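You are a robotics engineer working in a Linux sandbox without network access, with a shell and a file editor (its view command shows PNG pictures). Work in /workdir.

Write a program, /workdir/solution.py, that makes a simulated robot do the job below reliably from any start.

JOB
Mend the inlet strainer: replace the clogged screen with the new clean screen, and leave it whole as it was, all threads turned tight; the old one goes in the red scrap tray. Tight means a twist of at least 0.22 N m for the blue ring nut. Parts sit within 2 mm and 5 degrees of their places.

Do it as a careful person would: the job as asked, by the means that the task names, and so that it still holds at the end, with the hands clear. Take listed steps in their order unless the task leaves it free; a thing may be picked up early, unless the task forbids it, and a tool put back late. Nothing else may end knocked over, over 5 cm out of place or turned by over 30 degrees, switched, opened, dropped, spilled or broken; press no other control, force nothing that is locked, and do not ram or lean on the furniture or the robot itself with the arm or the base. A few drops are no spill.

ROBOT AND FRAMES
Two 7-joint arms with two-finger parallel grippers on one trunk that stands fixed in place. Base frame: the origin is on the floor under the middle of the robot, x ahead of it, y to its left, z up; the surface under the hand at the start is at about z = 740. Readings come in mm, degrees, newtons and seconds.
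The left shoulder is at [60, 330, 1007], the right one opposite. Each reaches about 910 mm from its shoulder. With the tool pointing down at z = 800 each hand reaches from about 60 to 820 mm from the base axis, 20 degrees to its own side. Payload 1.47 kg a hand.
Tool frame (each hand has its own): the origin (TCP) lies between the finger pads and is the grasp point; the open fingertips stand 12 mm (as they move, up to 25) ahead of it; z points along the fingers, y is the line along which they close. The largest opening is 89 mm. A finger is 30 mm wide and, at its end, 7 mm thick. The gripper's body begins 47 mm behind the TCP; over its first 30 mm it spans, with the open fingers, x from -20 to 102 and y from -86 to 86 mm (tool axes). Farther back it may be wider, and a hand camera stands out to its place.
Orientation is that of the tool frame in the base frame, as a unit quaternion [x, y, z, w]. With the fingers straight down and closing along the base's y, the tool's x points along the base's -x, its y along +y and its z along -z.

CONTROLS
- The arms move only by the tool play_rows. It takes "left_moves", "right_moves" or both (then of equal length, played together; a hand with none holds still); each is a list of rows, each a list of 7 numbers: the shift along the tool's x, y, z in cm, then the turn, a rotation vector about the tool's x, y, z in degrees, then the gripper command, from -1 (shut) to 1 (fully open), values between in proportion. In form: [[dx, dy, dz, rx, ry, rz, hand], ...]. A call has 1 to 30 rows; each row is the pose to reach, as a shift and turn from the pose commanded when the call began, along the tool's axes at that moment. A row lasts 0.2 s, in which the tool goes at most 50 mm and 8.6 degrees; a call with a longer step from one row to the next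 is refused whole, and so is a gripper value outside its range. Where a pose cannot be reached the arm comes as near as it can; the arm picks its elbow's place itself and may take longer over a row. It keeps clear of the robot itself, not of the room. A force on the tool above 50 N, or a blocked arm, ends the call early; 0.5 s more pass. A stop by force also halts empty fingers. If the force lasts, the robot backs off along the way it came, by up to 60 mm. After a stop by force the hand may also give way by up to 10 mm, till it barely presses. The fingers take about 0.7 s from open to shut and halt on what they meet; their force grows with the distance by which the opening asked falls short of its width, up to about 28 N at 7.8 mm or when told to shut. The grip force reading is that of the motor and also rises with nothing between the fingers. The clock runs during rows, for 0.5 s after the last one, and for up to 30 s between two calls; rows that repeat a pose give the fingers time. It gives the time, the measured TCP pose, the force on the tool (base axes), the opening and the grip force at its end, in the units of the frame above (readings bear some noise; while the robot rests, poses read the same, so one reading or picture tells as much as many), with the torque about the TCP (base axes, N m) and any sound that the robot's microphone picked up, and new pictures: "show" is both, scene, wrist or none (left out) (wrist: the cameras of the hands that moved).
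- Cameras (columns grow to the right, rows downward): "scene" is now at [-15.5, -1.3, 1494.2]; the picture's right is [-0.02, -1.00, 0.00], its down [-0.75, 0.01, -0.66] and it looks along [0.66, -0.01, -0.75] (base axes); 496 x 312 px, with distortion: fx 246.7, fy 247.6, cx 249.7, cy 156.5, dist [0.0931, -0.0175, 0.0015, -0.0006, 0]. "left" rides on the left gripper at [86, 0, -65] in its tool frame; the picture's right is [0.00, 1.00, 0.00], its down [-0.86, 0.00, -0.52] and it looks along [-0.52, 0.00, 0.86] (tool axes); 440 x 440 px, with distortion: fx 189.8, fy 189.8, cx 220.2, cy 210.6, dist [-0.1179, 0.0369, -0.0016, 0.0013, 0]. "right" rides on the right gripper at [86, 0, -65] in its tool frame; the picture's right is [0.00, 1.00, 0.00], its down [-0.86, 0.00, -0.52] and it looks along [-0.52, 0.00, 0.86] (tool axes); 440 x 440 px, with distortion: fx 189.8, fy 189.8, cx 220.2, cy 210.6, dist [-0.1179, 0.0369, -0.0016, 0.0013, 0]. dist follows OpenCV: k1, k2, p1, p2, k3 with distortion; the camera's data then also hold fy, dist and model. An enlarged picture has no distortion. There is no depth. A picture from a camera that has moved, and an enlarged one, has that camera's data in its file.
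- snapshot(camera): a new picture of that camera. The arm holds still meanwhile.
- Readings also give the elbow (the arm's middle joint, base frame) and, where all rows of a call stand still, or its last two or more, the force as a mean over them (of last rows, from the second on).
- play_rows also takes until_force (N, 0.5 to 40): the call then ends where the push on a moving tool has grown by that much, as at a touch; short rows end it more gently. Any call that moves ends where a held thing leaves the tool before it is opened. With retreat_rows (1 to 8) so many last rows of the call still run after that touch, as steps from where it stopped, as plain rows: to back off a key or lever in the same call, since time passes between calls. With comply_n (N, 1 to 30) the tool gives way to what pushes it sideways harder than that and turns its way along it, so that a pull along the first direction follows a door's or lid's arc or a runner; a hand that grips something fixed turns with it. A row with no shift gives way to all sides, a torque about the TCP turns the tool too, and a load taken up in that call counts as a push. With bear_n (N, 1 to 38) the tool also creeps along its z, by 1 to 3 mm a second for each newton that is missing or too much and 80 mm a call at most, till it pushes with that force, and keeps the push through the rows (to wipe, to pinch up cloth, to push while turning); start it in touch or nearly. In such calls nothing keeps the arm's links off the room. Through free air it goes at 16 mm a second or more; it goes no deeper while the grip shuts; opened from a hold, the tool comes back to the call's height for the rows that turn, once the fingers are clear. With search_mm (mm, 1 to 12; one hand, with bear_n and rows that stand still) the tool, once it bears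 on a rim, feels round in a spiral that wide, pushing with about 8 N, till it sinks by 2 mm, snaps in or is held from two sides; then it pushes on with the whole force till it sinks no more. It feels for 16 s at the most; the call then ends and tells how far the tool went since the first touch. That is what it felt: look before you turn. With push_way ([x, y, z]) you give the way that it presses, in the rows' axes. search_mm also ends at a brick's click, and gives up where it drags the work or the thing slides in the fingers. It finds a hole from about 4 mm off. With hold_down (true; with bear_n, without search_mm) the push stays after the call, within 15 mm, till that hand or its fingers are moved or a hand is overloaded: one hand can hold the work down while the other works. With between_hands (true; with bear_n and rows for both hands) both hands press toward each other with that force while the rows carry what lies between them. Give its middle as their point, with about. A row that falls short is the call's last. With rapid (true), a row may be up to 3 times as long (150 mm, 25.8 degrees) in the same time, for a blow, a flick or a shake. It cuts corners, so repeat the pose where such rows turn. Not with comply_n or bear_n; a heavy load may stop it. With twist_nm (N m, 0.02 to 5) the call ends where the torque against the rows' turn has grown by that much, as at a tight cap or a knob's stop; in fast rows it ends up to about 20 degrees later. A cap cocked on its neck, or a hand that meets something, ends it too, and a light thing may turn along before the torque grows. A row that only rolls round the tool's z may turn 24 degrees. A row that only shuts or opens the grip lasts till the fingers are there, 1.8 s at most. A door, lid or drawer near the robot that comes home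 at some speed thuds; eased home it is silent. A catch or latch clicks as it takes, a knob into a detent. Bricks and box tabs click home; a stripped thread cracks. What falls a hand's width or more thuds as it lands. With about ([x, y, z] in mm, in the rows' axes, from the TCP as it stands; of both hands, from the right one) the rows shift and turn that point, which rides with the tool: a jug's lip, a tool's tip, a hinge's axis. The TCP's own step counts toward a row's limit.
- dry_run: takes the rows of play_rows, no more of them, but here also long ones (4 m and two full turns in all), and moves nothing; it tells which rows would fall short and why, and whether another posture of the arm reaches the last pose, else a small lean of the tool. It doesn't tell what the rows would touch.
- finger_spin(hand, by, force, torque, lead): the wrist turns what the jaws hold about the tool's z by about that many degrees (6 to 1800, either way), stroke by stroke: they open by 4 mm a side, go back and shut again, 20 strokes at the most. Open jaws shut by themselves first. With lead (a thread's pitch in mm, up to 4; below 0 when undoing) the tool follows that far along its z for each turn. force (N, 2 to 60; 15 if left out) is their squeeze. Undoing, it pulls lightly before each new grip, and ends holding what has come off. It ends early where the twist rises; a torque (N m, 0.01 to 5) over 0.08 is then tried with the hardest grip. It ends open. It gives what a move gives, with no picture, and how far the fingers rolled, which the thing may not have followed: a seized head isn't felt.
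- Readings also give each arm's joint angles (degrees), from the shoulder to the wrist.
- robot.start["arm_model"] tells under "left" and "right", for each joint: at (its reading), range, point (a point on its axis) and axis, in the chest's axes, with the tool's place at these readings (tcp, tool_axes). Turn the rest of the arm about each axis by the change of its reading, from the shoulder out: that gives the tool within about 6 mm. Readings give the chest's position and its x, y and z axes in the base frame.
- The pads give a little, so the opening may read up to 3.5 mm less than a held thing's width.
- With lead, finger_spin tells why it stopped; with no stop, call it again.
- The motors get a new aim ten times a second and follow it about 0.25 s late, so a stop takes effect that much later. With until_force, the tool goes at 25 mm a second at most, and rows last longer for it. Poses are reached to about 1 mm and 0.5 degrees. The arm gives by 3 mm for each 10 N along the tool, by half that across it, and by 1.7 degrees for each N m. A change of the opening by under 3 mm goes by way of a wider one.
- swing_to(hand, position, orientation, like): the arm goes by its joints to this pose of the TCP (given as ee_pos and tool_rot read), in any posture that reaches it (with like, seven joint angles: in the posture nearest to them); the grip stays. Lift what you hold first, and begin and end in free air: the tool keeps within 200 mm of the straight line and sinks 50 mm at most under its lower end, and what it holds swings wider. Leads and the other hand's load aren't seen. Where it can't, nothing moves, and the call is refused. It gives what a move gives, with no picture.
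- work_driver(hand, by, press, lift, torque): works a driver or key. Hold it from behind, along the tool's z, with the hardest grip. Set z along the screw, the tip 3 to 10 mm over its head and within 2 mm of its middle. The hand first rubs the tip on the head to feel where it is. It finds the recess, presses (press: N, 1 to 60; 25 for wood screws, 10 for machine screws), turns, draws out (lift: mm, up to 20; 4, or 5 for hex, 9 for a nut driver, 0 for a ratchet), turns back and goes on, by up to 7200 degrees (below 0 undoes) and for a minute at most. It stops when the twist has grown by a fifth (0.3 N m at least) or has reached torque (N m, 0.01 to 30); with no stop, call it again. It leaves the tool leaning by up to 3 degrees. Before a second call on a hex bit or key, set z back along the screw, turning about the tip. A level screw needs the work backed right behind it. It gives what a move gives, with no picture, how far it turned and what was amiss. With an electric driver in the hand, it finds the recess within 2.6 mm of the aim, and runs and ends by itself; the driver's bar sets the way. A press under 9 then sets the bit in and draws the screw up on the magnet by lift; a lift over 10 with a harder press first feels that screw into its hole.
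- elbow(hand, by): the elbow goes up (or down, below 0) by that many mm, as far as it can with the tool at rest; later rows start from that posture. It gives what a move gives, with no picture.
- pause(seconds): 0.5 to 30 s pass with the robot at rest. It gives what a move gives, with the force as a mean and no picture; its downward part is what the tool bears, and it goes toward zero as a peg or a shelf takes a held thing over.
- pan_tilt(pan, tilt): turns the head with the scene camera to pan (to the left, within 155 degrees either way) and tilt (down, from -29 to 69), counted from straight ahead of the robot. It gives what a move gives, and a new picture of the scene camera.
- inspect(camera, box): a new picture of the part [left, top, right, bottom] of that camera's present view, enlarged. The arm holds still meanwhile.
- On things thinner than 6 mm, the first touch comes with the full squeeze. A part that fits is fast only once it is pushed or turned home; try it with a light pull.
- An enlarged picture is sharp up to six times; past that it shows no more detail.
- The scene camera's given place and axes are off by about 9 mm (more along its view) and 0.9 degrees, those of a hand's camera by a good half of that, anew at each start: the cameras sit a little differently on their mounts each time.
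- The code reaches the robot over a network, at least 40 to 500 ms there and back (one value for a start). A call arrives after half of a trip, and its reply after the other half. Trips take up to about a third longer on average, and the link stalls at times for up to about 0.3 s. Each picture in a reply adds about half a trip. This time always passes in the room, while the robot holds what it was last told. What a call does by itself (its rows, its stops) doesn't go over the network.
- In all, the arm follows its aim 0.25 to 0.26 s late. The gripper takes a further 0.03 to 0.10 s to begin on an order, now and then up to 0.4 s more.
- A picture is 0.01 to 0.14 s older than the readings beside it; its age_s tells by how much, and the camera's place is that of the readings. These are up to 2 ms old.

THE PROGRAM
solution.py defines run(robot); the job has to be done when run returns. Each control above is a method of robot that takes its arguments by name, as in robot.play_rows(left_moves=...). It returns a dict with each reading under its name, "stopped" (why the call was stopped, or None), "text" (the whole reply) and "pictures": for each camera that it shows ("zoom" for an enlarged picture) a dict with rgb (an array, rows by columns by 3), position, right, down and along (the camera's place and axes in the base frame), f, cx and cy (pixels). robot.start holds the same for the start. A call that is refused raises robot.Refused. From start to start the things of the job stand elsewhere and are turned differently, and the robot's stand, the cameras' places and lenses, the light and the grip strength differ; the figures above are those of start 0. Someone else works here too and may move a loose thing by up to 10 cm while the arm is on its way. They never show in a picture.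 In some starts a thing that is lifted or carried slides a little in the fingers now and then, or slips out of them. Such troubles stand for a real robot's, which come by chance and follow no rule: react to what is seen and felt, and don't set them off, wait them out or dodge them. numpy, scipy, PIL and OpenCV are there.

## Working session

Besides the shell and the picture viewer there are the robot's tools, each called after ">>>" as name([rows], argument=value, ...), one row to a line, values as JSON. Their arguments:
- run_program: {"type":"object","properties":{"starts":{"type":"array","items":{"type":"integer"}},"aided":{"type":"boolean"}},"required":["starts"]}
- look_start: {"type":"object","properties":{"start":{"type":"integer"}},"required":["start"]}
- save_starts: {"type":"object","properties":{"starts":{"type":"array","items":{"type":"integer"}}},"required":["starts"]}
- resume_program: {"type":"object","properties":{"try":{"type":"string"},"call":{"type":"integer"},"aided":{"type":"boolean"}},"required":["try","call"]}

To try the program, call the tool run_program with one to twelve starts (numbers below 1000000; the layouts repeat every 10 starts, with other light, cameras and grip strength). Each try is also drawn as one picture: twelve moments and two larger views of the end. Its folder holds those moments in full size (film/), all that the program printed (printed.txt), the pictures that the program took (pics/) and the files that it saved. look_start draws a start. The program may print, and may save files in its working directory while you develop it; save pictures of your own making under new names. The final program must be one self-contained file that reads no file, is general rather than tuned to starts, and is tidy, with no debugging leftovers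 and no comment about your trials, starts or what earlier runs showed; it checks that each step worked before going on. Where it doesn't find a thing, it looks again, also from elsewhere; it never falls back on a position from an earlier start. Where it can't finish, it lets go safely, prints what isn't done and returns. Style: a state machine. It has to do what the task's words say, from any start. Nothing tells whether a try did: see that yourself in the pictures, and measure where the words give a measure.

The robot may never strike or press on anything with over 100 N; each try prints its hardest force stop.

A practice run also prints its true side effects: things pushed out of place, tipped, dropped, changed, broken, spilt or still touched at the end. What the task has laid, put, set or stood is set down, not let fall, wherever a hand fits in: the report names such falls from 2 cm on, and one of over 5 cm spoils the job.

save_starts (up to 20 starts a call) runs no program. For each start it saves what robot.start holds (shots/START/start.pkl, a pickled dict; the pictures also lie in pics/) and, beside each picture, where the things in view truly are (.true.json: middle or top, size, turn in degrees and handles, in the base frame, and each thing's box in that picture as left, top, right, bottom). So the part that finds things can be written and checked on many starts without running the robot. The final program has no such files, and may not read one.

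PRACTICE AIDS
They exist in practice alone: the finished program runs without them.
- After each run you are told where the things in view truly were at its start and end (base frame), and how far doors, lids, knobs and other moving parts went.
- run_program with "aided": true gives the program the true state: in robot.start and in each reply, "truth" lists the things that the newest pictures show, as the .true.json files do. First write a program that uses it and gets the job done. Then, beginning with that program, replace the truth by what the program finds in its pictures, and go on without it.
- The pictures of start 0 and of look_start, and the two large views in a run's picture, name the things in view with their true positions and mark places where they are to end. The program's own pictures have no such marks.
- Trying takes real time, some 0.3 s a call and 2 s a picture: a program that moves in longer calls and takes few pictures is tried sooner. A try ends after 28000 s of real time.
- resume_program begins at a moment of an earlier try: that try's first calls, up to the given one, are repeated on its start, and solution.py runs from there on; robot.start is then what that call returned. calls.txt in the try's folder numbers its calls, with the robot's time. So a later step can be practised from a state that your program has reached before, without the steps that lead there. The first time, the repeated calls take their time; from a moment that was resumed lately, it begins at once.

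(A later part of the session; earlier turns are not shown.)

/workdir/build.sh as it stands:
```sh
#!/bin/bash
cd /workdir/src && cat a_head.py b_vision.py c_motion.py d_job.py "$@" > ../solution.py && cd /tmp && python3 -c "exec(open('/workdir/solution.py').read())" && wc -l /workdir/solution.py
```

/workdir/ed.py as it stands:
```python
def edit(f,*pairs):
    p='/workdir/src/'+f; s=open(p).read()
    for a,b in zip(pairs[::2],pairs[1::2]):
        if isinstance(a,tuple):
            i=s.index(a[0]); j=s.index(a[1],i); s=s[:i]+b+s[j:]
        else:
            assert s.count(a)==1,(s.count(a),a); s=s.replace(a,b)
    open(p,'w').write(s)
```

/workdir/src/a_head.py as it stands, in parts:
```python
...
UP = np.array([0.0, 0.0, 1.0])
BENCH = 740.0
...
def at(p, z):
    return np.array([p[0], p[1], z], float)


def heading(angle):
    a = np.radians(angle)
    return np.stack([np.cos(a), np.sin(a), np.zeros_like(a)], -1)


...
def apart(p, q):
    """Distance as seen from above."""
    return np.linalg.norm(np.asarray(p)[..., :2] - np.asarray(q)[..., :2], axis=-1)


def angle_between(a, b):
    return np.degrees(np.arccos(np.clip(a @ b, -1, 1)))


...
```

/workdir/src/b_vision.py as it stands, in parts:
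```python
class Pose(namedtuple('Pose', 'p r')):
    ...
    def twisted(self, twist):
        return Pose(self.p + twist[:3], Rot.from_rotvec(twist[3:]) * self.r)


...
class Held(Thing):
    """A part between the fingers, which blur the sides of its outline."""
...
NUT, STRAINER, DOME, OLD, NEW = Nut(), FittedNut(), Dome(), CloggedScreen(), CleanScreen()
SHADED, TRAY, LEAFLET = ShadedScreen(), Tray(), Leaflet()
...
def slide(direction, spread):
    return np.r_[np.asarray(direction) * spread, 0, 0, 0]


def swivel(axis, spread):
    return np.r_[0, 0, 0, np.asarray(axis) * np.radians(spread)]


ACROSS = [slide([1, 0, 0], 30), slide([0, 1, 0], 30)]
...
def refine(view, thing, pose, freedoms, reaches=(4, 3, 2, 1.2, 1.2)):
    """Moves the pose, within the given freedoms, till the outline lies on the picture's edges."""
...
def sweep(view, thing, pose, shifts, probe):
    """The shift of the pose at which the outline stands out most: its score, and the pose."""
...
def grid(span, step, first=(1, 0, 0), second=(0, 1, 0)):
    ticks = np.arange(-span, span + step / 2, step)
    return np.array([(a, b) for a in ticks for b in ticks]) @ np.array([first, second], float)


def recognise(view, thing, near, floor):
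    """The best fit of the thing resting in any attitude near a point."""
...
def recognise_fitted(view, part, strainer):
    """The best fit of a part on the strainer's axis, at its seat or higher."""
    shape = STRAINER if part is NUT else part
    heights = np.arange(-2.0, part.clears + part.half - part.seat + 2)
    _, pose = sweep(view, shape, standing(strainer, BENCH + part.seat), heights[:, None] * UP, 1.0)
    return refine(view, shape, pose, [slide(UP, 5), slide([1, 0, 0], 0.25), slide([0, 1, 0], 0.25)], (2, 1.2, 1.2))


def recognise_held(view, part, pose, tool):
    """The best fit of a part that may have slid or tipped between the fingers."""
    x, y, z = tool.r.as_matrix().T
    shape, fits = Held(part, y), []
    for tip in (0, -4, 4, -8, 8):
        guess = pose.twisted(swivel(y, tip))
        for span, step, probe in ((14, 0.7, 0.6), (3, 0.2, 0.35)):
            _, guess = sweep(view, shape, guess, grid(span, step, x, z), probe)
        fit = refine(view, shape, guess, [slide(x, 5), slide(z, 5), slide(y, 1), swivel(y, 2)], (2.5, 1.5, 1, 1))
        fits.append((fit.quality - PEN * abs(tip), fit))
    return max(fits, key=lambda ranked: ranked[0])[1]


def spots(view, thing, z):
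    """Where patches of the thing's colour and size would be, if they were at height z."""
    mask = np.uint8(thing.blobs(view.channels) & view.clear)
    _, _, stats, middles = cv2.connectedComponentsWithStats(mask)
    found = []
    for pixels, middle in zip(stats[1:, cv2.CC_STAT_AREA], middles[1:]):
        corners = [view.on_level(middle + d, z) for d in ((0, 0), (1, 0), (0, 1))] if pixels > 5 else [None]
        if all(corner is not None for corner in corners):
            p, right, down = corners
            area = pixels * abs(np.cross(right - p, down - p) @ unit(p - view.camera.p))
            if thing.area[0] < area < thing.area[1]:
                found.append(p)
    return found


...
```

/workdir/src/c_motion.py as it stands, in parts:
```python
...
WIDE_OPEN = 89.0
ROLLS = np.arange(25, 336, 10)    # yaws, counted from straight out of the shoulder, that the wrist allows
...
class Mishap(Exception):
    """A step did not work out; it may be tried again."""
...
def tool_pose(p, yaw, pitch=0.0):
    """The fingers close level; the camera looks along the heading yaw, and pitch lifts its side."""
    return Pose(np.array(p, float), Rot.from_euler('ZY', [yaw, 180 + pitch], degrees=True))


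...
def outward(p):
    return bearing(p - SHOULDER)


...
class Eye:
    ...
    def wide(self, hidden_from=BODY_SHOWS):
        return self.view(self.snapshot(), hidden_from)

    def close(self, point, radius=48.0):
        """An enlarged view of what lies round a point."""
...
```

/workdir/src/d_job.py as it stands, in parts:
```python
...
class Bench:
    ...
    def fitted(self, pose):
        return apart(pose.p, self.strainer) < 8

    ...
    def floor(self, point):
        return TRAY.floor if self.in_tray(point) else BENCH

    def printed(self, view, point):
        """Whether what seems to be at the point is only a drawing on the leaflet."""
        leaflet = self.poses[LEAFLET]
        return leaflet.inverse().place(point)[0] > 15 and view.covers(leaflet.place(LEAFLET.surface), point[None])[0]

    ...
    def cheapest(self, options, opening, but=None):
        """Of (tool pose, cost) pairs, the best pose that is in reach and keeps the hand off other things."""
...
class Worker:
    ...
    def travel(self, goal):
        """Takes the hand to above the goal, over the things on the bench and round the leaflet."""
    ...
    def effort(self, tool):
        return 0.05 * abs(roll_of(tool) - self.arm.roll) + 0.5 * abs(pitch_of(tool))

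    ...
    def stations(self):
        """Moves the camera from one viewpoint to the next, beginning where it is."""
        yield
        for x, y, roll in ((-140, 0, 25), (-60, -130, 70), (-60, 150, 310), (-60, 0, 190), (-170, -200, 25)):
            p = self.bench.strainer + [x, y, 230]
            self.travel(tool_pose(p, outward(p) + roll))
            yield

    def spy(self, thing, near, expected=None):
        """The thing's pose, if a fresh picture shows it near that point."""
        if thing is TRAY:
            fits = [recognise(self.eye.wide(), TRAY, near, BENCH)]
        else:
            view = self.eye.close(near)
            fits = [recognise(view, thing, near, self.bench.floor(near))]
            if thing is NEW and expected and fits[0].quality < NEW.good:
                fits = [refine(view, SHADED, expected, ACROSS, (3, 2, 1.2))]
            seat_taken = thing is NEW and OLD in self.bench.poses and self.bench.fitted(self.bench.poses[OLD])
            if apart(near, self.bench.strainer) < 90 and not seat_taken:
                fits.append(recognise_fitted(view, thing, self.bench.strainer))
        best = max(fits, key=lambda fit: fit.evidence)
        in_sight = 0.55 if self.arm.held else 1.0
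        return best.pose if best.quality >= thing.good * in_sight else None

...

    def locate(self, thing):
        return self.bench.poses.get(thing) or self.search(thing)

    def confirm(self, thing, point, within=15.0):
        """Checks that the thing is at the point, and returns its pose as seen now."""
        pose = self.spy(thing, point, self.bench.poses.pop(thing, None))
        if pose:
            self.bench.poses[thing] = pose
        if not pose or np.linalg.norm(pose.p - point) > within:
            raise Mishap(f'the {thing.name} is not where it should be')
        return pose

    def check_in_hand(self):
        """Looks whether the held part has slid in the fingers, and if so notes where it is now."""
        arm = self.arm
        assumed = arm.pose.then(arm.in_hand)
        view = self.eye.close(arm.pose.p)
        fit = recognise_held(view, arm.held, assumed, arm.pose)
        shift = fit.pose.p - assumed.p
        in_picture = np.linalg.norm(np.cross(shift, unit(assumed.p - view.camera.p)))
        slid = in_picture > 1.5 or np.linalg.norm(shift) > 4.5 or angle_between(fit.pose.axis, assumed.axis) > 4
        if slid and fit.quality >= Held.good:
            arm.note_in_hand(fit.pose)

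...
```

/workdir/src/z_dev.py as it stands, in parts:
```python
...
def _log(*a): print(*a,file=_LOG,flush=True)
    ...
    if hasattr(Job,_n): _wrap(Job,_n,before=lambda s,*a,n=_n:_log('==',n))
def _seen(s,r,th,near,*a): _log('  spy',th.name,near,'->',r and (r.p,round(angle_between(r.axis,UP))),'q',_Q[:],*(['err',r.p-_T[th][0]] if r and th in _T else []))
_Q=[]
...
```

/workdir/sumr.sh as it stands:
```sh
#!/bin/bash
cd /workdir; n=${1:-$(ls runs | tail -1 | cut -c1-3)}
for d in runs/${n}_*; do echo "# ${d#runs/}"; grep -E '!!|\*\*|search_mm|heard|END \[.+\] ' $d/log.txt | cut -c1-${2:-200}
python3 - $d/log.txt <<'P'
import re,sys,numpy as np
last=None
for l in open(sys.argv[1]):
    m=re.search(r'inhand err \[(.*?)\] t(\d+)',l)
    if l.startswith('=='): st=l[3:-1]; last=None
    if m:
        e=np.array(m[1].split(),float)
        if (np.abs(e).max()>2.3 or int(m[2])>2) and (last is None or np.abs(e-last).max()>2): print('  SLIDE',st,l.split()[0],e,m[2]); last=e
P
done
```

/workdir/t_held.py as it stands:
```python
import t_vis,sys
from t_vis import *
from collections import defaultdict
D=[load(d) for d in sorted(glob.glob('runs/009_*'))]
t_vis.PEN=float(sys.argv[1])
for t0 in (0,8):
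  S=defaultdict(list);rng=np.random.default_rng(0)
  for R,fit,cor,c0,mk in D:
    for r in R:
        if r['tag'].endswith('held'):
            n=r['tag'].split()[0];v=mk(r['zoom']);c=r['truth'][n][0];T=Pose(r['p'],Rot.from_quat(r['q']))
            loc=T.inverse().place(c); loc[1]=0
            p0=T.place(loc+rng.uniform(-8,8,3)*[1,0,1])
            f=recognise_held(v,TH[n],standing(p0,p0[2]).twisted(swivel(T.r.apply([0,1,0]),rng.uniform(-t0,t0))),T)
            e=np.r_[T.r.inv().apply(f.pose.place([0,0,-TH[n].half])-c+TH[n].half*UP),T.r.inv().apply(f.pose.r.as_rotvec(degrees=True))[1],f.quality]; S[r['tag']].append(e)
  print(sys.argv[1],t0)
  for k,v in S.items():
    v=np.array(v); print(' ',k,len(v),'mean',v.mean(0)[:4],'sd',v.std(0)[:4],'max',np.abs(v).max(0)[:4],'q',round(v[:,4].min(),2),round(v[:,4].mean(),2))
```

```bash
cd /workdir && python3 - <<'E'
from ed import edit
edit('b_vision.py',('def recognise_held','def spots'),'''def recognise_held(view, part, pose, tool):
    """The best fit of a part between the fingers; the more it has slid or tipped, the better it has to fit."""
    x, y, z = tool.r.as_matrix().T
    shape, fits = Held(part, y), []
    for slid, tip in ((1.4, 0), (14, 0), (14, -4), (14, 4), (14, -8), (14, 8)):
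        guess = pose.twisted(swivel(y, tip))
        for span, step, probe in ((slid, 0.7, 0.6), (3, 0.2, 0.35)):
            _, guess = sweep(view, shape, guess, grid(span, step, x, z), probe)
        fit = refine(view, shape, guess, [slide(x, 5), slide(z, 5), slide(y, 1), swivel(y, 2)], (2.5, 1.5, 1, 1))
        fits.append((fit.quality - 0.004 * slid - 0.03 * abs(tip), fit))
    return max(fits, key=lambda ranked: ranked[0])[1]


''')
edit('d_job.py',('    def spy(self','    def locate'),'''    def look_down_on(self, point):
        views = [tool_pose(at(point - back * heading(outward(point)), BENCH + 200), outward(point) + roll)
                 for back in (0, 50) for roll in ROLLS]
        self.travel(self.bench.cheapest([(tool, self.effort(tool) + apart(tool.p, point)) for tool in views],
                                        WIDE_OPEN))

    def spy(self, thing, near, expected=None):
        """The thing's best fit near that point, in a fresh picture."""
        if thing is TRAY:
            return recognise(self.eye.wide(), TRAY, near, BENCH)
        view = self.eye.close(near)
        fits = [recognise(view, thing, near, self.bench.floor(near))]
        if thing is NEW and expected and fits[0].quality < NEW.good:
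            fits = [refine(view, SHADED, expected, ACROSS, (3, 2, 1.2))]
        seat_taken = thing is NEW and OLD in self.bench.poses and self.bench.fitted(self.bench.poses[OLD])
        if apart(near, self.bench.strainer) < 90 and not seat_taken:
            fits.append(recognise_fitted(view, thing, self.bench.strainer))
        return max(fits, key=lambda fit: fit.evidence)

    def sightings(self, thing):
        """Fits to all that might be the thing, from each viewpoint, and then from above the likeliest."""
        doubtful = []
        for _ in self.stations():
            view = self.eye.wide()
            for spot in sorted(spots(view, thing, BENCH + thing.shows_at), key=lambda p: apart(p, view.camera.p)):
                if apart(spot, self.bench.strainer) < 450 and not self.bench.printed(view, spot):
                    doubtful.append(self.spy(thing, spot))
                    yield doubtful[-1]
        for fit in sorted(doubtful, key=lambda fit: -fit.quality)[:3]:
            self.look_down_on(fit.pose.p)
            yield self.spy(thing, fit.pose.p)

    def search(self, thing):
        self.bench.poses.pop(thing, None)
        for fit in self.sightings(thing):
            if fit.quality >= thing.good:
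                self.bench.poses[thing] = fit.pose
                return fit.pose
        raise Mishap(f'the {thing.name} is nowhere to be seen')

''',
('        pose = self.spy(thing, point, self.bench','    def check_in_hand'),'''        fit = self.spy(thing, point, self.bench.poses.pop(thing, None))
        if fit.quality >= thing.good:
            self.bench.poses[thing] = fit.pose
            if np.linalg.norm(fit.pose.p - point) <= within:
                return fit.pose
        raise Mishap(f'the {thing.name} is not where it should be')

''')
edit('z_dev.py',('def _seen','_Q=[]'),'''def _seen(s,r,th,near,*a): _log('  spy',th.name,near,'->',r.quality>=th.good,r.pose.p,round(angle_between(r.pose.axis,UP)),'q',round(r.quality,2),_Q[:],*(['err',r.pose.p-_T[th][0]] if th in _T else []))
''')
E
sed -i 's/^t_vis.PEN.*//; s/print(sys.argv\[1\],t0)/print(t0,s0)/; s/^for t0 in (0,8):/for t0,s0 in ((0,1),(2,8)):/; s/rng.uniform(-8,8,3)/rng.uniform(-s0,s0,3)/' t_held.py; python3 t_held.py; ./build.sh z_dev.py
```

```text
0 1
  nut held 23 mean [-0.6 -0.1  1.  -0.5] sd [0.5 0.4 0.4 0.3] max [1.6 0.9 1.6 1. ] q 0.98 1.0
  dome held 23 mean [-0.7  0.   1.   0.8] sd [0.6 0.4 0.8 0.7] max [2.3 0.8 2.4 2.2] q 0.5 0.59
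  old held 12 mean [ 0.9 -0.1 -0.1 -0.2] sd [1.1 0.6 0.6 0.3] max [2.4 1.1 1.5 0.7] q 0.58 0.68
  new held 11 mean [-0.1 -0.3  0.1 -1. ] sd [0.4 0.4 0.2 0.2] max [0.8 0.9 0.4 1.4] q 0.81 0.94
2 8
  nut held 23 mean [-0.6 -0.1  1.  -0.5] sd [0.5 0.4 0.3 0.3] max [1.6 0.9 1.5 0.9] q 0.98 1.0
  dome held 23 mean [-0.7  0.   1.   0.9] sd [0.6 0.4 0.8 0.7] max [2.1 0.8 2.5 2.2] q 0.5 0.59
  old held 12 mean [ 0.5 -0.1  0.5 -0. ] sd [2.1 0.6 1.9 1.9] max [5.4 1.1 6.3 4.7] q 0.57 0.69
  new held 11 mean [-0.1 -0.3  0.1 -1. ] sd [0.4 0.4 0.2 0.2] max [0.8 0.9 0.4 1.4] q 0.81 0.94
1357 /workdir/solution.py
```

>>> run_program(starts=[41], aided=true)

```text
start 41: the program ran to its end; ended at 319 s after 166 calls; force stops 0; side effects: none; picture: runs/015_start41/film.png
truly, at the start (base frame, mm): clean screen middle [561.0, 27.0, 765.0], turned 38.0 degrees; clear strainer dome middle [600.0, 110.0, 815.0], turned -90.0 degrees; blue ring nut middle [600.0, 110.0, 787.0], turned -90.0 degrees; clogged screen middle [600.0, 110.0, 811.0], turned -90.0 degrees; red scrap tray top [760.0, -83.0, 744.0], turned -72.0 degrees; strainer leaflet middle [798.0, 235.0, 873.0], turned -100.0 degrees
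truly, at the end (base frame, mm): clean screen middle [601.0, 110.0, 811.0], turned 47.0 degrees; clear strainer dome middle [600.0, 110.0, 815.0], turned -91.0 degrees; blue ring nut middle [600.0, 110.0, 787.0], turned -8.0 degrees; clogged screen middle [758.0, -90.0, 769.0], turned 161.0 degrees; red scrap tray top [760.0, -83.0, 744.0], turned -72.0 degrees; strainer leaflet middle [798.0, 235.0, 873.0], turned -100.0 degrees; red scrap tray middle [760.0, -83.0, 757.0], turned -72.0 degrees
```

```bash
cd /workdir && ./sumr.sh; sed -n '/== fit_screen/,$p' runs/015_start41/log.txt | cut -c1-190
```

```text
# 015_start41
  ** PECKS dome 2 gap 0.4
  ** PECKS ring nut 2 gap -0.3
== fit_screen
   93 play_ 176.6 [560.5  27.  841.6] y-116 p0.0 J90 f [ 0.6 -0.2  0.4] w 47.7   
   94 swing 177.4 [561.6  26.8 842.9] y-116 p0.1 J90 f [0.4 0.1 0.2] w 47.7   
  spy clean screen [561.1  26.8 765. ] -> True [561.4  26.9 765. ] 0 q 0.95 [0.95] err [ 0.4 -0.1  0. ]
   96 play_ 179.1 [561.3  27.4 817.9] y-116 p0.0 J90 f [0.2 1.1 1. ] w 47.7   
  spy clean screen [561.4  26.9 765. ] -> True [561.4  26.9 765. ] 0 q 0.77 [0.77] err [ 0.4 -0.1  0. ]
   98 play_ until_force 182.5 [561.7  27.6 778.1] y-116 p0.1 J89 f [ 0.6 -0.2  0.6] w 47.7   
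   99 play_ 183.7 [561.6  27.7 778. ] y-116 p0.1 J89 f [-0.4  0.8  1.4] w 26.0   
   100 play_ 185.5 [562.5  27.2 856.2] y-116 p0.1 J90 f [-0.2 -0.4 -0.5] w 26.0 inhand err [ 0.4 -0.3  0.2] t0  
   102 play_ 187.4 [600.9 110.5 855.9] y-107 p0.1 J89 f [-0.2  0.3 -0.5] w 26.0 inhand err [ 0.3  0.3 -0.1] t0  
  heldfit clean screen [ 0.2  0.1 -0.1] 0.6 q 0.94
   104 play_ 189.0 [600.4 110.1 842.7] y-107 p0.1 J89 f [-0.2  0.6  0.6] w 26.0 inhand err [ 0.5 -0.3 -0.3] t0  
  heldfit clean screen [ 0.1  0.2 -0.3] 0.7 q 0.94
   106 play_ 190.6 [600.6 110.2 842.9] y-107 p0.1 J89 f [-0.3  0.3 -0.7] w 26.0 inhand err [ 0.4 -0.5 -0.1] t0  
   107 play_ until_force 193.3 [600.8 110.4 824. ] y-107 p0.1 J88 f [0.2 0.1 0.4] w 26.0 inhand err [ 0.4  0.4 -0. ] t0 stopped in row 10 (left hand): TOUCH;  
  peck clean screen 1 gap 0.0
   108 play_ 194.3 [599.9 110.4 823.8] y-107 p0.1 J88 f [-0.3  0.2 -0.2] w 43.2   
   109 play_ 195.9 [600.9 110.4 879.4] y-107 p0.1 J89 f [-1.2  0.3  1.7] w 43.2   
  spy clean screen [600.1 109.7 811. ] -> True [600.4 109.5 811. ] 0 q 1.0 [0.46, 0.97] err [-0.6 -0.5 -0. ]
== fit_dome
   112 play_ 198.8 [420.3  -9.7 878.2] y-128 p-0.1 J94 f [0.2 0.1 0.6] w 61.8   
   113 swing 199.7 [419.6 -10.7 878.5] y-128 p-0.2 J94 f [ 0.8  0.8 -0.7] w 61.8   
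  spy dome [419.4 -10.7 769. ] -> True [419.5 -10.2 769. ] 0 q 1.0 [1.0] err [ 0.5 -0.2  0. ]
   115 play_ 201.6 [420.2 -10.2 824.6] y-128 p-0.2 J93 f [ 0.5  0.6 -0.1] w 61.8   
  spy dome [419.5 -10.2 769. ] -> True [419.1 -10.7 769. ] 0 q 1.0 [1.0] err [ 0.1 -0.7  0. ]
   117 play_ until_force 205.5 [419.4 -10.7 776.4] y-128 p-0.2 J92 f [-1.1  0.8  0.6] w 61.8   
   118 play_ 207.2 [419.2 -10.6 776.3] y-128 p-0.2 J92 f [-0.2 -0.2 -0.4] w 36.4   
   119 play_ 209.4 [419.5 -10.6 890.7] y-128 p-0.2 J94 f [ 0.5 -0.2 -0.5] w 36.4 inhand err [0.9 0.  0.4] t0  
   121 play_ 212.0 [599.7 110.2 890.1] y-107 p-0.2 J90 f [-0.3  0.  -0.7] w 36.4 inhand err [ 0.   0.3 -0.2] t0  
  heldfit dome [-1.1 -0.   1.1] 1.1 q 0.54
   123 play_ 213.6 [599.8 109.8 879.6] y-107 p-0.2 J90 f [ 0.3 -0.9  0.3] w 36.4 inhand err [0.4 0.1 0.3] t0  
  heldfit dome [-1.  -0.1  1. ] 0.8 q 0.53
   125 play_ 215.2 [599.9 109.7 879.9] y-107 p-0.2 J90 f [-0.1  0.4 -0.4] w 36.4 inhand err [ 0.4 -0.   0.6] t0  
   126 play_ until_force 220.1 [600.4 109.9 826.1] y-107 p-0.2 J89 f [-1.   0.3  0.7] w 36.4 inhand err [0.4 0.5 0.8] t0 stopped in row 21 (left hand): TOUCH;  
   127 play_ 221.4 [600.5 109.9 827.8] y-107 p-0.2 J89 f [ 0.2  0.6 -0.5] w 36.4 inhand err [0.4 0.4 0.5] t0  
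   128 play_ until_force 223.2 [600.  109.7 822.7] y-107 p-0.2 J89 f [ 0.  -0.1 -0.1] w 36.4 inhand err [ 0.4 -0.1  0.4] t0 stopped in row 6 (left hand): TOUCH; t 
  ** PECKS dome 2 gap 0.4
   129 play_ 224.3 [599.9 109.7 822.7] y-107 p-0.2 J89 f [0.4 0.  0.1] w 54.0   
   130 play_ 226.1 [600.2 109.  887.3] y-107 p-0.2 J90 f [-0.4 -0.2  0.2] w 54.0   
  spy dome [600.1 109.7 815. ] -> True [599.9 109.4 814.6] 0 q 1.0 [0.47, 1.0] err [-0.1 -0.6 -0.4]
== fit_nut
   133 play_ 229.0 [561.9 309.4 886.3] y-88 p-0.1 J90 f [0.1 0.  0.5] w 81.7   
   134 swing 229.9 [562.  309.2 886.2] y-88 p-0.1 J90 f [ 0.3 -0.8 -0.5] w 81.7   
  spy ring nut [561.5 309.7 749. ] -> True [561.2 309.7 749. ] 0 q 0.99 [0.99] err [ 0.2 -0.3  0. ]
   136 play_ 232.3 [561.9 308.4 777.8] y-87 p0.0 J86 f [ 0.1 -1.1 -0.1] w 81.7   
  spy ring nut [561.2 309.7 749. ] -> True [561.7 309.4 749. ] 0 q 0.99 [0.99] err [ 0.7 -0.6  0. ]
   138 play_ until_force 234.5 [561.9 309.8 764.2] y-87 p-0.1 J85 f [-0.7  0.1  1.3] w 81.7   
   139 play_ 236.2 [561.9 309.9 764.3] y-87 p-0.1 J85 f [-0.9 -0.4  0.3] w 57.9   
   140 play_ 238.6 [561.7 309.5 886.4] y-87 p-0.1 J91 f [0.9 0.3 1.3] w 57.9 inhand err [-0.   0.3  0.1] t0  
   142 play_ 241.3 [599.  109.9 886.7] y-107 p-0.3 J91 f [ 0.1  0.9 -0.4] w 57.9 inhand err [-0.3  0.3  0.4] t0  
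  heldfit ring nut [-0.6  0.3  0.5] 0.3 q 1.0
   144 play_ 243.0 [600.3 110.7 875.7] y-107 p-0.3 J90 f [ 0.5 -0.9 -1. ] w 57.9 inhand err [-0.2 -0.1 -0.6] t0  
  heldfit ring nut [-0.6  0.1  0.5] 0.3 q 1.0
   146 play_ 244.7 [600.5 110.6 876.2] y-107 p-0.3 J90 f [ 0.3  0.7 -0.2] w 57.9 inhand err [-0.1 -0.3 -0.1] t0  
   147 play_ until_force 250.0 [600.9 110.2 813.4] y-107 p-0.3 J90 f [ 0.   0.6 -0.4] w 57.9 inhand err [0.4 0.1 0.1] t0 stopped in row 23 (left hand): TOUCH;  
   148 play_ 251.3 [600.8 110.2 815.5] y-107 p-0.3 J90 f [0.1 0.2 0.3] w 57.9 inhand err [0.4 0.2 0.2] t0  
   149 play_ until_force 253.1 [600.2 110.3 808. ] y-107 p-0.3 J90 f [0.6 0.2 1. ] w 57.9 inhand err [ 0.2 -0.1 -0.3] t0 stopped in row 6 (left hand): TOUCH; t 
  ** PECKS ring nut 2 gap -0.3
   150 play_ 254.2 [600.1 110.3 807.9] y-107 p-0.3 J90 f [ 0.3 -0.8 -0.6] w 74.4   
   151 play_ 256.0 [599.3 110.4 887.9] y-107 p-0.3 J91 f [-0.4  0.3  0.3] w 74.4   
  spy ring nut [600.1 109.7 793. ] -> True [599.9 109.8 793. ] 0 q 1.0 [0.3, 1.0] err [-0.1 -0.2 -0. ]
== tighten
   154 play_ 257.9 [600.  110.4 887. ] y-107 p0.2 J91 f [ 0.   0.5 -0.1] w 82.4   
   155 swing 258.7 [600.1 109.1 886.1] y-107 p0.2 J91 f [ 0.2 -0.2  0.7] w 82.4   
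  spy ring nut [599.9 109.8 793. ] -> True [600.  109.6 793. ] 0 q 1.0 [0.16, 1.0] err [ 0.  -0.4  0. ]
   157 play_ 260.7 [599.5 110.8 821.8] y-107 p0.2 J90 f [-0.3  0.7  0.3] w 82.4   
  spy ring nut [600.  109.6 793. ] -> True [599.8 109.8 792.6] 0 q 1.0 [0.38, 1.0] err [-0.2 -0.2 -0.4]
   159 play_ until_force 262.9 [600.7 109.8 808.1] y-107 p0.2 J90 f [-0.4  1.4  0.6] w 82.4   
   160 finge 312.1 [600.5 109.5 803.6] y-228 p0.1 J-21 f [-0.7  0.4  0.3] w 72.5  the twist at the wrist rose to the torque asked for ['fingers rolled: 719.0', 'strokes: 6']
   161 play_ 313.1 [600.5 109.6 803.6] y-228 p0.1 J-21 f [-0.2  0.   0.4] w 82.5   
   162 play_ 315.1 [600.1 109.6 887.3] y-228 p0.1 J-22 f [-0.2  0.  -0.2] w 82.5   
  spy ring nut [600.1 109.7 787. ] -> True [600.  109.7 787.5] 0 q 1.0 [0.27, 1.0] err [-0.  -0.3  0.5]
== withdraw
   165 play_ 317.8 [480.3 119.2 999.4] y-233 p0.1 J-27 f [ 0.5 -0.2 -0.4] w 82.5   
   166 swing 318.6 [ 480.5  120.3 1000.3] y-233 p0.1 J-27 f [ 0.  -0.7 -0.9] w 82.5   
END [] cpu 10
```

View /workdir/runs/015_start41/film.png

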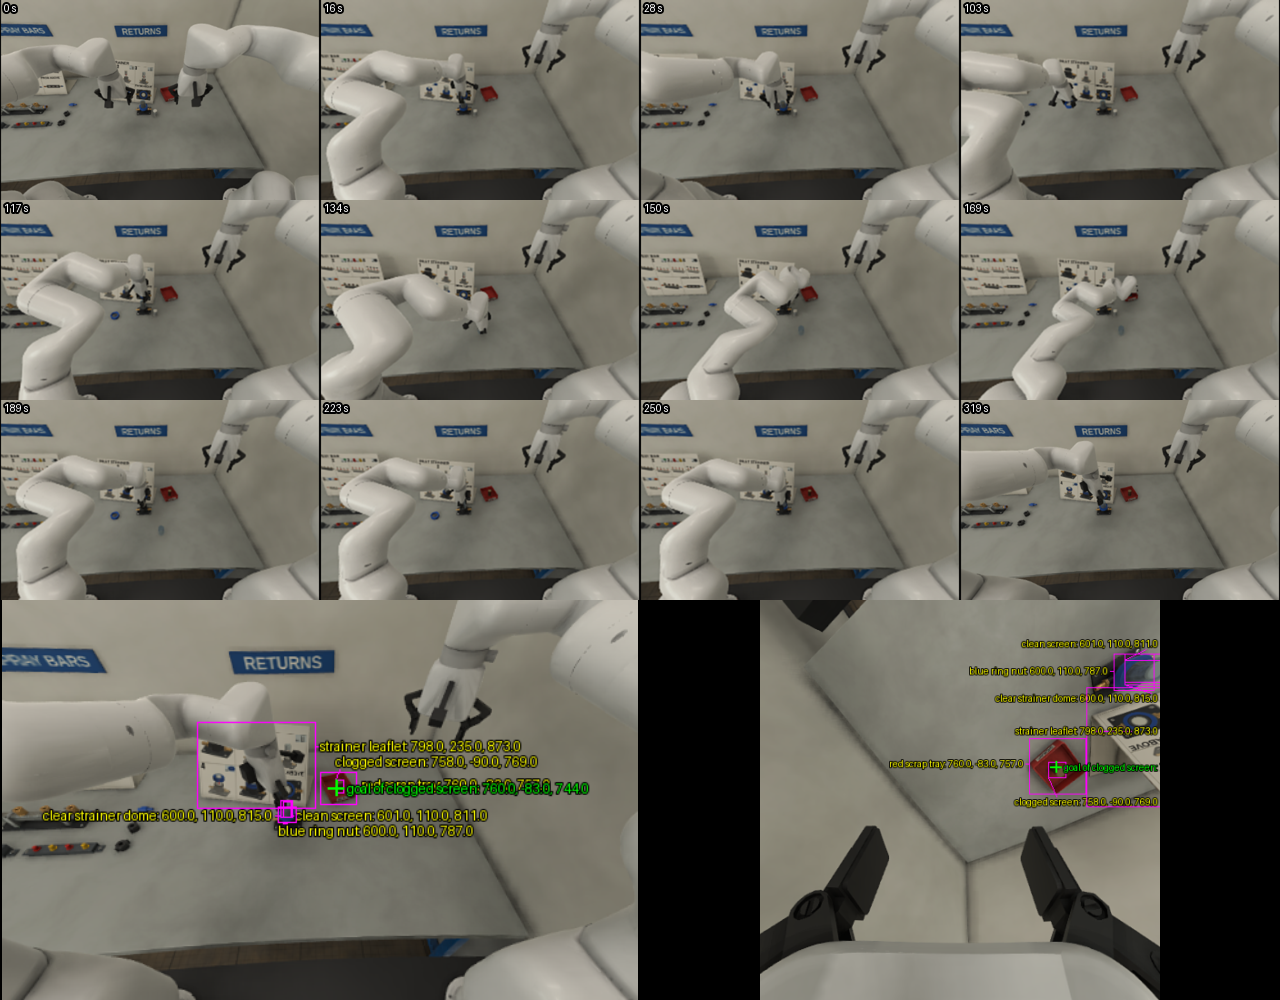

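>>> run_program(starts=[46,70,71,72,73,74,75,76,77,78,79,81], aided=true)

```text
start 46: the program ran to its end; ended at 338 s after 169 calls; force stops 0; side effects: none; picture: runs/016_start46/film.png
truly, at the start (base frame, mm): clean screen middle [588.0, -63.0, 765.0], turned -2.0 degrees; clear strainer dome middle [700.0, 110.0, 815.0], turned -90.0 degrees; blue ring nut middle [700.0, 110.0, 787.0], turned -90.0 degrees; clogged screen middle [700.0, 110.0, 811.0], turned -90.0 degrees; red scrap tray top [754.0, -84.0, 744.0], turned -102.0 degrees
truly, at the end (base frame, mm): clean screen middle [701.0, 110.0, 811.0], turned 15.0 degrees; clear strainer dome middle [701.0, 110.0, 815.0], turned -93.0 degrees; blue ring nut middle [700.0, 110.0, 787.0], turned -74.0 degrees; clogged screen middle [754.0, -86.0, 769.0], turned 167.0 degrees; red scrap tray top [754.0, -84.0, 744.0], turned -102.0 degrees; red scrap tray middle [754.0, -84.0, 757.0], turned -102.0 degrees

start 70: the program ran to its end; ended at 316 s after 164 calls; force stops 0; side effects: none; picture: runs/016_start70/film.png
truly, at the start (base frame, mm): clean screen middle [562.0, 168.0, 765.0], turned -14.0 degrees; clear strainer dome middle [650.0, 160.0, 815.0], turned -90.0 degrees; blue ring nut middle [650.0, 160.0, 787.0], turned -90.0 degrees; clogged screen middle [650.0, 160.0, 811.0], turned -90.0 degrees; red scrap tray top [724.0, -39.0, 744.0], turned -103.0 degrees
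truly, at the end (base frame, mm): clean screen middle [650.0, 160.0, 811.0], turned -12.0 degrees; clear strainer dome middle [650.0, 160.0, 815.0], turned -86.0 degrees; blue ring nut middle [650.0, 160.0, 787.0], turned -8.0 degrees; clogged screen middle [724.0, -42.0, 769.0], turned 117.0 degrees; red scrap tray top [724.0, -39.0, 744.0], turned -103.0 degrees; red scrap tray middle [724.0, -39.0, 757.0], turned -103.0 degrees

start 71: the program ran to its end; ended at 347 s after 164 calls; force stops 0; side effects: none; picture: runs/016_start71/film.png
truly, at the start (base frame, mm): clean screen middle [561.0, 27.0, 765.0], turned 38.0 degrees; clear strainer dome middle [600.0, 110.0, 815.0], turned -90.0 degrees; blue ring nut middle [600.0, 110.0, 787.0], turned -90.0 degrees; clogged screen middle [600.0, 110.0, 811.0], turned -90.0 degrees; red scrap tray top [760.0, -83.0, 744.0], turned -72.0 degrees
truly, at the end (base frame, mm): clean screen middle [600.0, 109.0, 811.0], turned 46.0 degrees; clear strainer dome middle [600.0, 110.0, 815.0], turned -93.0 degrees; blue ring nut middle [600.0, 110.0, 787.0], turned -9.0 degrees; clogged screen middle [752.0, -89.0, 769.0], turned 172.0 degrees; red scrap tray top [760.0, -83.0, 744.0], turned -72.0 degrees; strainer leaflet middle [798.0, 235.0, 873.0], turned -100.0 degrees; red scrap tray middle [760.0, -83.0, 757.0], turned -72.0 degrees

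start 72: the program ran to its end; ended at 341 s after 167 calls; force stops 0; side effects: none; picture: runs/016_start72/film.png
truly, at the start (base frame, mm): clean screen middle [681.0, 241.0, 765.0], turned 104.0 degrees; clear strainer dome middle [600.0, 160.0, 815.0], turned -90.0 degrees; blue ring nut middle [600.0, 160.0, 787.0], turned -90.0 degrees; clogged screen middle [600.0, 160.0, 811.0], turned -90.0 degrees; red scrap tray top [557.0, -11.0, 744.0], turned -109.0 degrees; red scrap tray middle [557.0, -11.0, 757.0], turned -109.0 degrees
truly, at the end (base frame, mm): clean screen middle [600.0, 160.0, 811.0], turned 103.0 degrees; clear strainer dome middle [600.0, 160.0, 815.0], turned -90.0 degrees; blue ring nut middle [600.0, 160.0, 787.0], turned -72.0 degrees; clogged screen middle [556.0, -13.0, 769.0], turned -117.0 degrees; red scrap tray top [557.0, -11.0, 744.0], turned -109.0 degrees; red scrap tray middle [557.0, -11.0, 757.0], turned -109.0 degrees; strainer leaflet middle [887.0, 111.0, 873.0], turned -97.0 degrees

start 73: the program ran to its end; ended at 302 s after 158 calls; force stops 0; side effects: none; picture: runs/016_start73/film.png
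truly, at the start (base frame, mm): clean screen middle [533.0, 154.0, 765.0], turned -9.0 degrees; clear strainer dome middle [650.0, 110.0, 815.0], turned -90.0 degrees; blue ring nut middle [650.0, 110.0, 787.0], turned -90.0 degrees; clogged screen middle [650.0, 110.0, 811.0], turned -90.0 degrees; red scrap tray top [612.0, -109.0, 744.0], turned -116.0 degrees; red scrap tray middle [612.0, -109.0, 757.0], turned -116.0 degrees
truly, at the end (base frame, mm): clean screen middle [650.0, 110.0, 811.0], turned -9.0 degrees; clear strainer dome middle [650.0, 110.0, 815.0], turned -90.0 degrees; blue ring nut middle [650.0, 110.0, 787.0], turned -74.0 degrees; clogged screen middle [611.0, -111.0, 769.0], turned -158.0 degrees; red scrap tray top [612.0, -109.0, 744.0], turned -116.0 degrees; red scrap tray middle [612.0, -109.0, 757.0], turned -116.0 degrees

start 74: the program ran to its end; ended at 320 s after 160 calls; force stops 0; side effects: none; picture: runs/016_start74/film.png
truly, at the start (base frame, mm): clean screen middle [687.0, 61.0, 765.0], turned 70.0 degrees; clear strainer dome middle [700.0, 160.0, 815.0], turned -90.0 degrees; blue ring nut middle [700.0, 160.0, 787.0], turned -90.0 degrees; clogged screen middle [700.0, 160.0, 811.0], turned -90.0 degrees; red scrap tray top [697.0, -61.0, 744.0], turned 102.0 degrees
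truly, at the end (base frame, mm): clean screen middle [700.0, 160.0, 811.0], turned 81.0 degrees; clear strainer dome middle [700.0, 160.0, 815.0], turned -90.0 degrees; blue ring nut middle [700.0, 160.0, 787.0], turned 2.0 degrees; clogged screen middle [699.0, -64.0, 769.0], turned -157.0 degrees; red scrap tray top [697.0, -61.0, 744.0], turned 102.0 degrees; red scrap tray middle [697.0, -61.0, 757.0], turned 102.0 degrees

start 75: the program ran to its end; ended at 325 s after 162 calls; force stops 0; side effects: none; picture: runs/016_start75/film.png
truly, at the start (base frame, mm): clean screen middle [664.0, 182.0, 765.0], turned -133.0 degrees; clear strainer dome middle [650.0, 110.0, 815.0], turned -90.0 degrees; blue ring nut middle [650.0, 110.0, 787.0], turned -90.0 degrees; clogged screen middle [650.0, 110.0, 811.0], turned -90.0 degrees; red scrap tray top [562.0, -34.0, 744.0], turned 161.0 degrees; red scrap tray middle [562.0, -34.0, 757.0], turned 161.0 degrees
truly, at the end (base frame, mm): clean screen middle [650.0, 110.0, 811.0], turned -139.0 degrees; clear strainer dome middle [650.0, 110.0, 815.0], turned -90.0 degrees; blue ring nut middle [650.0, 110.0, 787.0], turned -75.0 degrees; clogged screen middle [561.0, -31.0, 769.0], turned -105.0 degrees; red scrap tray top [562.0, -34.0, 744.0], turned 161.0 degrees; red scrap tray middle [562.0, -34.0, 757.0], turned 161.0 degrees; strainer leaflet middle [860.0, 179.0, 873.0], turned -89.0 degrees

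start 76: the program ran to its end; ended at 375 s after 172 calls; force stops 0; side effects: none; picture: runs/016_start76/film.png
truly, at the start (base frame, mm): clean screen middle [588.0, -63.0, 765.0], turned -2.0 degrees; clear strainer dome middle [700.0, 110.0, 815.0], turned -90.0 degrees; blue ring nut middle [700.0, 110.0, 787.0], turned -90.0 degrees; clogged screen middle [700.0, 110.0, 811.0], turned -90.0 degrees; red scrap tray top [754.0, -84.0, 744.0], turned -102.0 degrees
truly, at the end (base frame, mm): clean screen middle [700.0, 110.0, 811.0], turned 16.0 degrees; clear strainer dome middle [700.0, 110.0, 815.0], turned -87.0 degrees; blue ring nut middle [700.0, 110.0, 787.0], turned -3.0 degrees; clogged screen middle [752.0, -82.0, 769.0], turned 168.0 degrees; red scrap tray top [754.0, -84.0, 744.0], turned -102.0 degrees; red scrap tray middle [754.0, -84.0, 757.0], turned -102.0 degrees

start 77: the program ran to its end; ended at 299 s after 160 calls; force stops 0; side effects: none; picture: runs/016_start77/film.png
truly, at the start (base frame, mm): clean screen middle [710.0, 42.0, 765.0], turned -64.0 degrees; clear strainer dome middle [600.0, 110.0, 815.0], turned -90.0 degrees; blue ring nut middle [600.0, 110.0, 787.0], turned -90.0 degrees; clogged screen middle [600.0, 110.0, 811.0], turned -90.0 degrees; red scrap tray top [461.0, -74.0, 744.0], turned -101.0 degrees; red scrap tray middle [461.0, -74.0, 757.0], turned -101.0 degrees
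truly, at the end (base frame, mm): clean screen middle [600.0, 109.0, 811.0], turned -62.0 degrees; clear strainer dome middle [600.0, 110.0, 815.0], turned -91.0 degrees; blue ring nut middle [600.0, 110.0, 787.0], turned -75.0 degrees; clogged screen middle [461.0, -72.0, 769.0], turned -113.0 degrees; red scrap tray top [461.0, -74.0, 744.0], turned -101.0 degrees; red scrap tray middle [461.0, -74.0, 757.0], turned -101.0 degrees; strainer leaflet middle [896.0, 134.0, 873.0], turned -89.0 degrees

start 78: the program ran to its end; ended at 339 s after 158 calls; force stops 0; side effects: none; picture: runs/016_start78/film.png
truly, at the start (base frame, mm): clean screen middle [614.0, 66.0, 765.0], turned -11.0 degrees; clear strainer dome middle [650.0, 160.0, 815.0], turned -90.0 degrees; blue ring nut middle [650.0, 160.0, 787.0], turned -90.0 degrees; clogged screen middle [650.0, 160.0, 811.0], turned -90.0 degrees; red scrap tray top [657.0, -71.0, 744.0], turned -105.0 degrees; red scrap tray middle [657.0, -71.0, 757.0], turned -105.0 degrees
truly, at the end (base frame, mm): clean screen middle [650.0, 160.0, 811.0], turned -1.0 degrees; clear strainer dome middle [650.0, 160.0, 815.0], turned -90.0 degrees; blue ring nut middle [650.0, 160.0, 787.0], turned -75.0 degrees; clogged screen middle [658.0, -74.0, 769.0], turned 172.0 degrees; red scrap tray top [657.0, -71.0, 744.0], turned -105.0 degrees; red scrap tray middle [657.0, -71.0, 757.0], turned -105.0 degrees

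start 79: the program ran to its end; ended at 303 s after 167 calls; force stops 0; side effects: none; picture: runs/016_start79/film.png
truly, at the start (base frame, mm): clean screen middle [500.0, 177.0, 765.0], turned 19.0 degrees; clear strainer dome middle [600.0, 160.0, 815.0], turned -90.0 degrees; blue ring nut middle [600.0, 160.0, 787.0], turned -90.0 degrees; clogged screen middle [600.0, 160.0, 811.0], turned -90.0 degrees; red scrap tray top [492.0, -8.0, 744.0], turned -24.0 degrees; red scrap tray middle [492.0, -8.0, 757.0], turned -24.0 degrees
truly, at the end (base frame, mm): clean screen middle [600.0, 160.0, 811.0], turned 20.0 degrees; clear strainer dome middle [600.0, 160.0, 815.0], turned -80.0 degrees; blue ring nut middle [600.0, 160.0, 787.0], turned -76.0 degrees; clogged screen middle [489.0, -7.0, 769.0], turned -111.0 degrees; red scrap tray top [492.0, -8.0, 744.0], turned -24.0 degrees; red scrap tray middle [492.0, -8.0, 757.0], turned -24.0 degrees; strainer leaflet middle [849.0, 294.0, 873.0], turned -84.0 degrees

start 81: the program ran to its end; ended at 322 s after 162 calls; force stops 0; side effects: none; picture: runs/016_start81/film.png
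truly, at the start (base frame, mm): clean screen middle [561.0, 27.0, 765.0], turned 38.0 degrees; clear strainer dome middle [600.0, 110.0, 815.0], turned -90.0 degrees; blue ring nut middle [600.0, 110.0, 787.0], turned -90.0 degrees; clogged screen middle [600.0, 110.0, 811.0], turned -90.0 degrees; red scrap tray top [760.0, -83.0, 744.0], turned -72.0 degrees; strainer leaflet middle [798.0, 235.0, 873.0], turned -100.0 degrees; red scrap tray middle [760.0, -83.0, 757.0], turned -72.0 degrees
truly, at the end (base frame, mm): clean screen middle [601.0, 110.0, 811.0], turned 47.0 degrees; clear strainer dome middle [601.0, 110.0, 815.0], turned -92.0 degrees; blue ring nut middle [600.0, 110.0, 787.0], turned -9.0 degrees; clogged screen middle [754.0, -92.0, 769.0], turned 161.0 degrees; red scrap tray top [760.0, -83.0, 744.0], turned -72.0 degrees; strainer leaflet middle [798.0, 235.0, 873.0], turned -100.0 degrees; red scrap tray middle [760.0, -83.0, 757.0], turned -72.0 degrees
```

```bash
cd /workdir && ./sumr.sh
```

```text
# 016_start46
  ** MOVED dome [560. 290. 769.] [489. 320. 769.] 0
!! MISHAP the dome is not where it should be
  ** PECKS ring nut 2 gap -0.1
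# 016_start70
  ** ADOPT dome [ 7.4  0.  11.1] 3.4 err [-5.9  0.7  9.5]
  SLIDE remove_dome 61 [ 1.5  0.7 20.6] 0
  SLIDE remove_dome 63 [-6.4  0.3  9.7] 4
# 016_start71
  ** ADOPT ring nut [-1.2  0.  -6.9] 0.7 err [ 1.1  0.1 -1. ]
  ** ADOPT dome [-0.5  0.   5.6] 1.7 err [ 1.4  0.3 -0.2]
  ** PECKS dome 2 gap -0.2
  SLIDE remove_nut 36 [-0.1 -0.1 -2.5] 0
  SLIDE remove_nut 38 [-0.1  0.1 -8.6] 0
  SLIDE remove_dome 56 [ 0.4 -0.6  4.6] 0
  SLIDE scrap_screen 77 [-3.  -0.1  1.8] 1
  SLIDE scrap_screen 88 [-3.8  0.2 -1.9] 0
# 016_start72
  ** MOVED clean screen [681. 241. 765.] [709. 201. 765.] 0
!! MISHAP the clean screen is not where it should be
# 016_start73
# 016_start74
# 016_start75
# 016_start76
  ** MOVED dome [561. 290. 769.] [524. 245. 769.] 0
!! MISHAP the dome is not where it should be
# 016_start77
# 016_start78
# 016_start79
  ** ADOPT dome [-0.7  0.  10.2] 2.5 err [ 1.1  0.1 -0.6]
  ** MOVED dome [400. 280. 769.] [362. 225. 769.] 0
!! MISHAP the dome is not where it should be
  SLIDE remove_dome 54 [0.5 0.1 9.6] 1
# 016_start81
```

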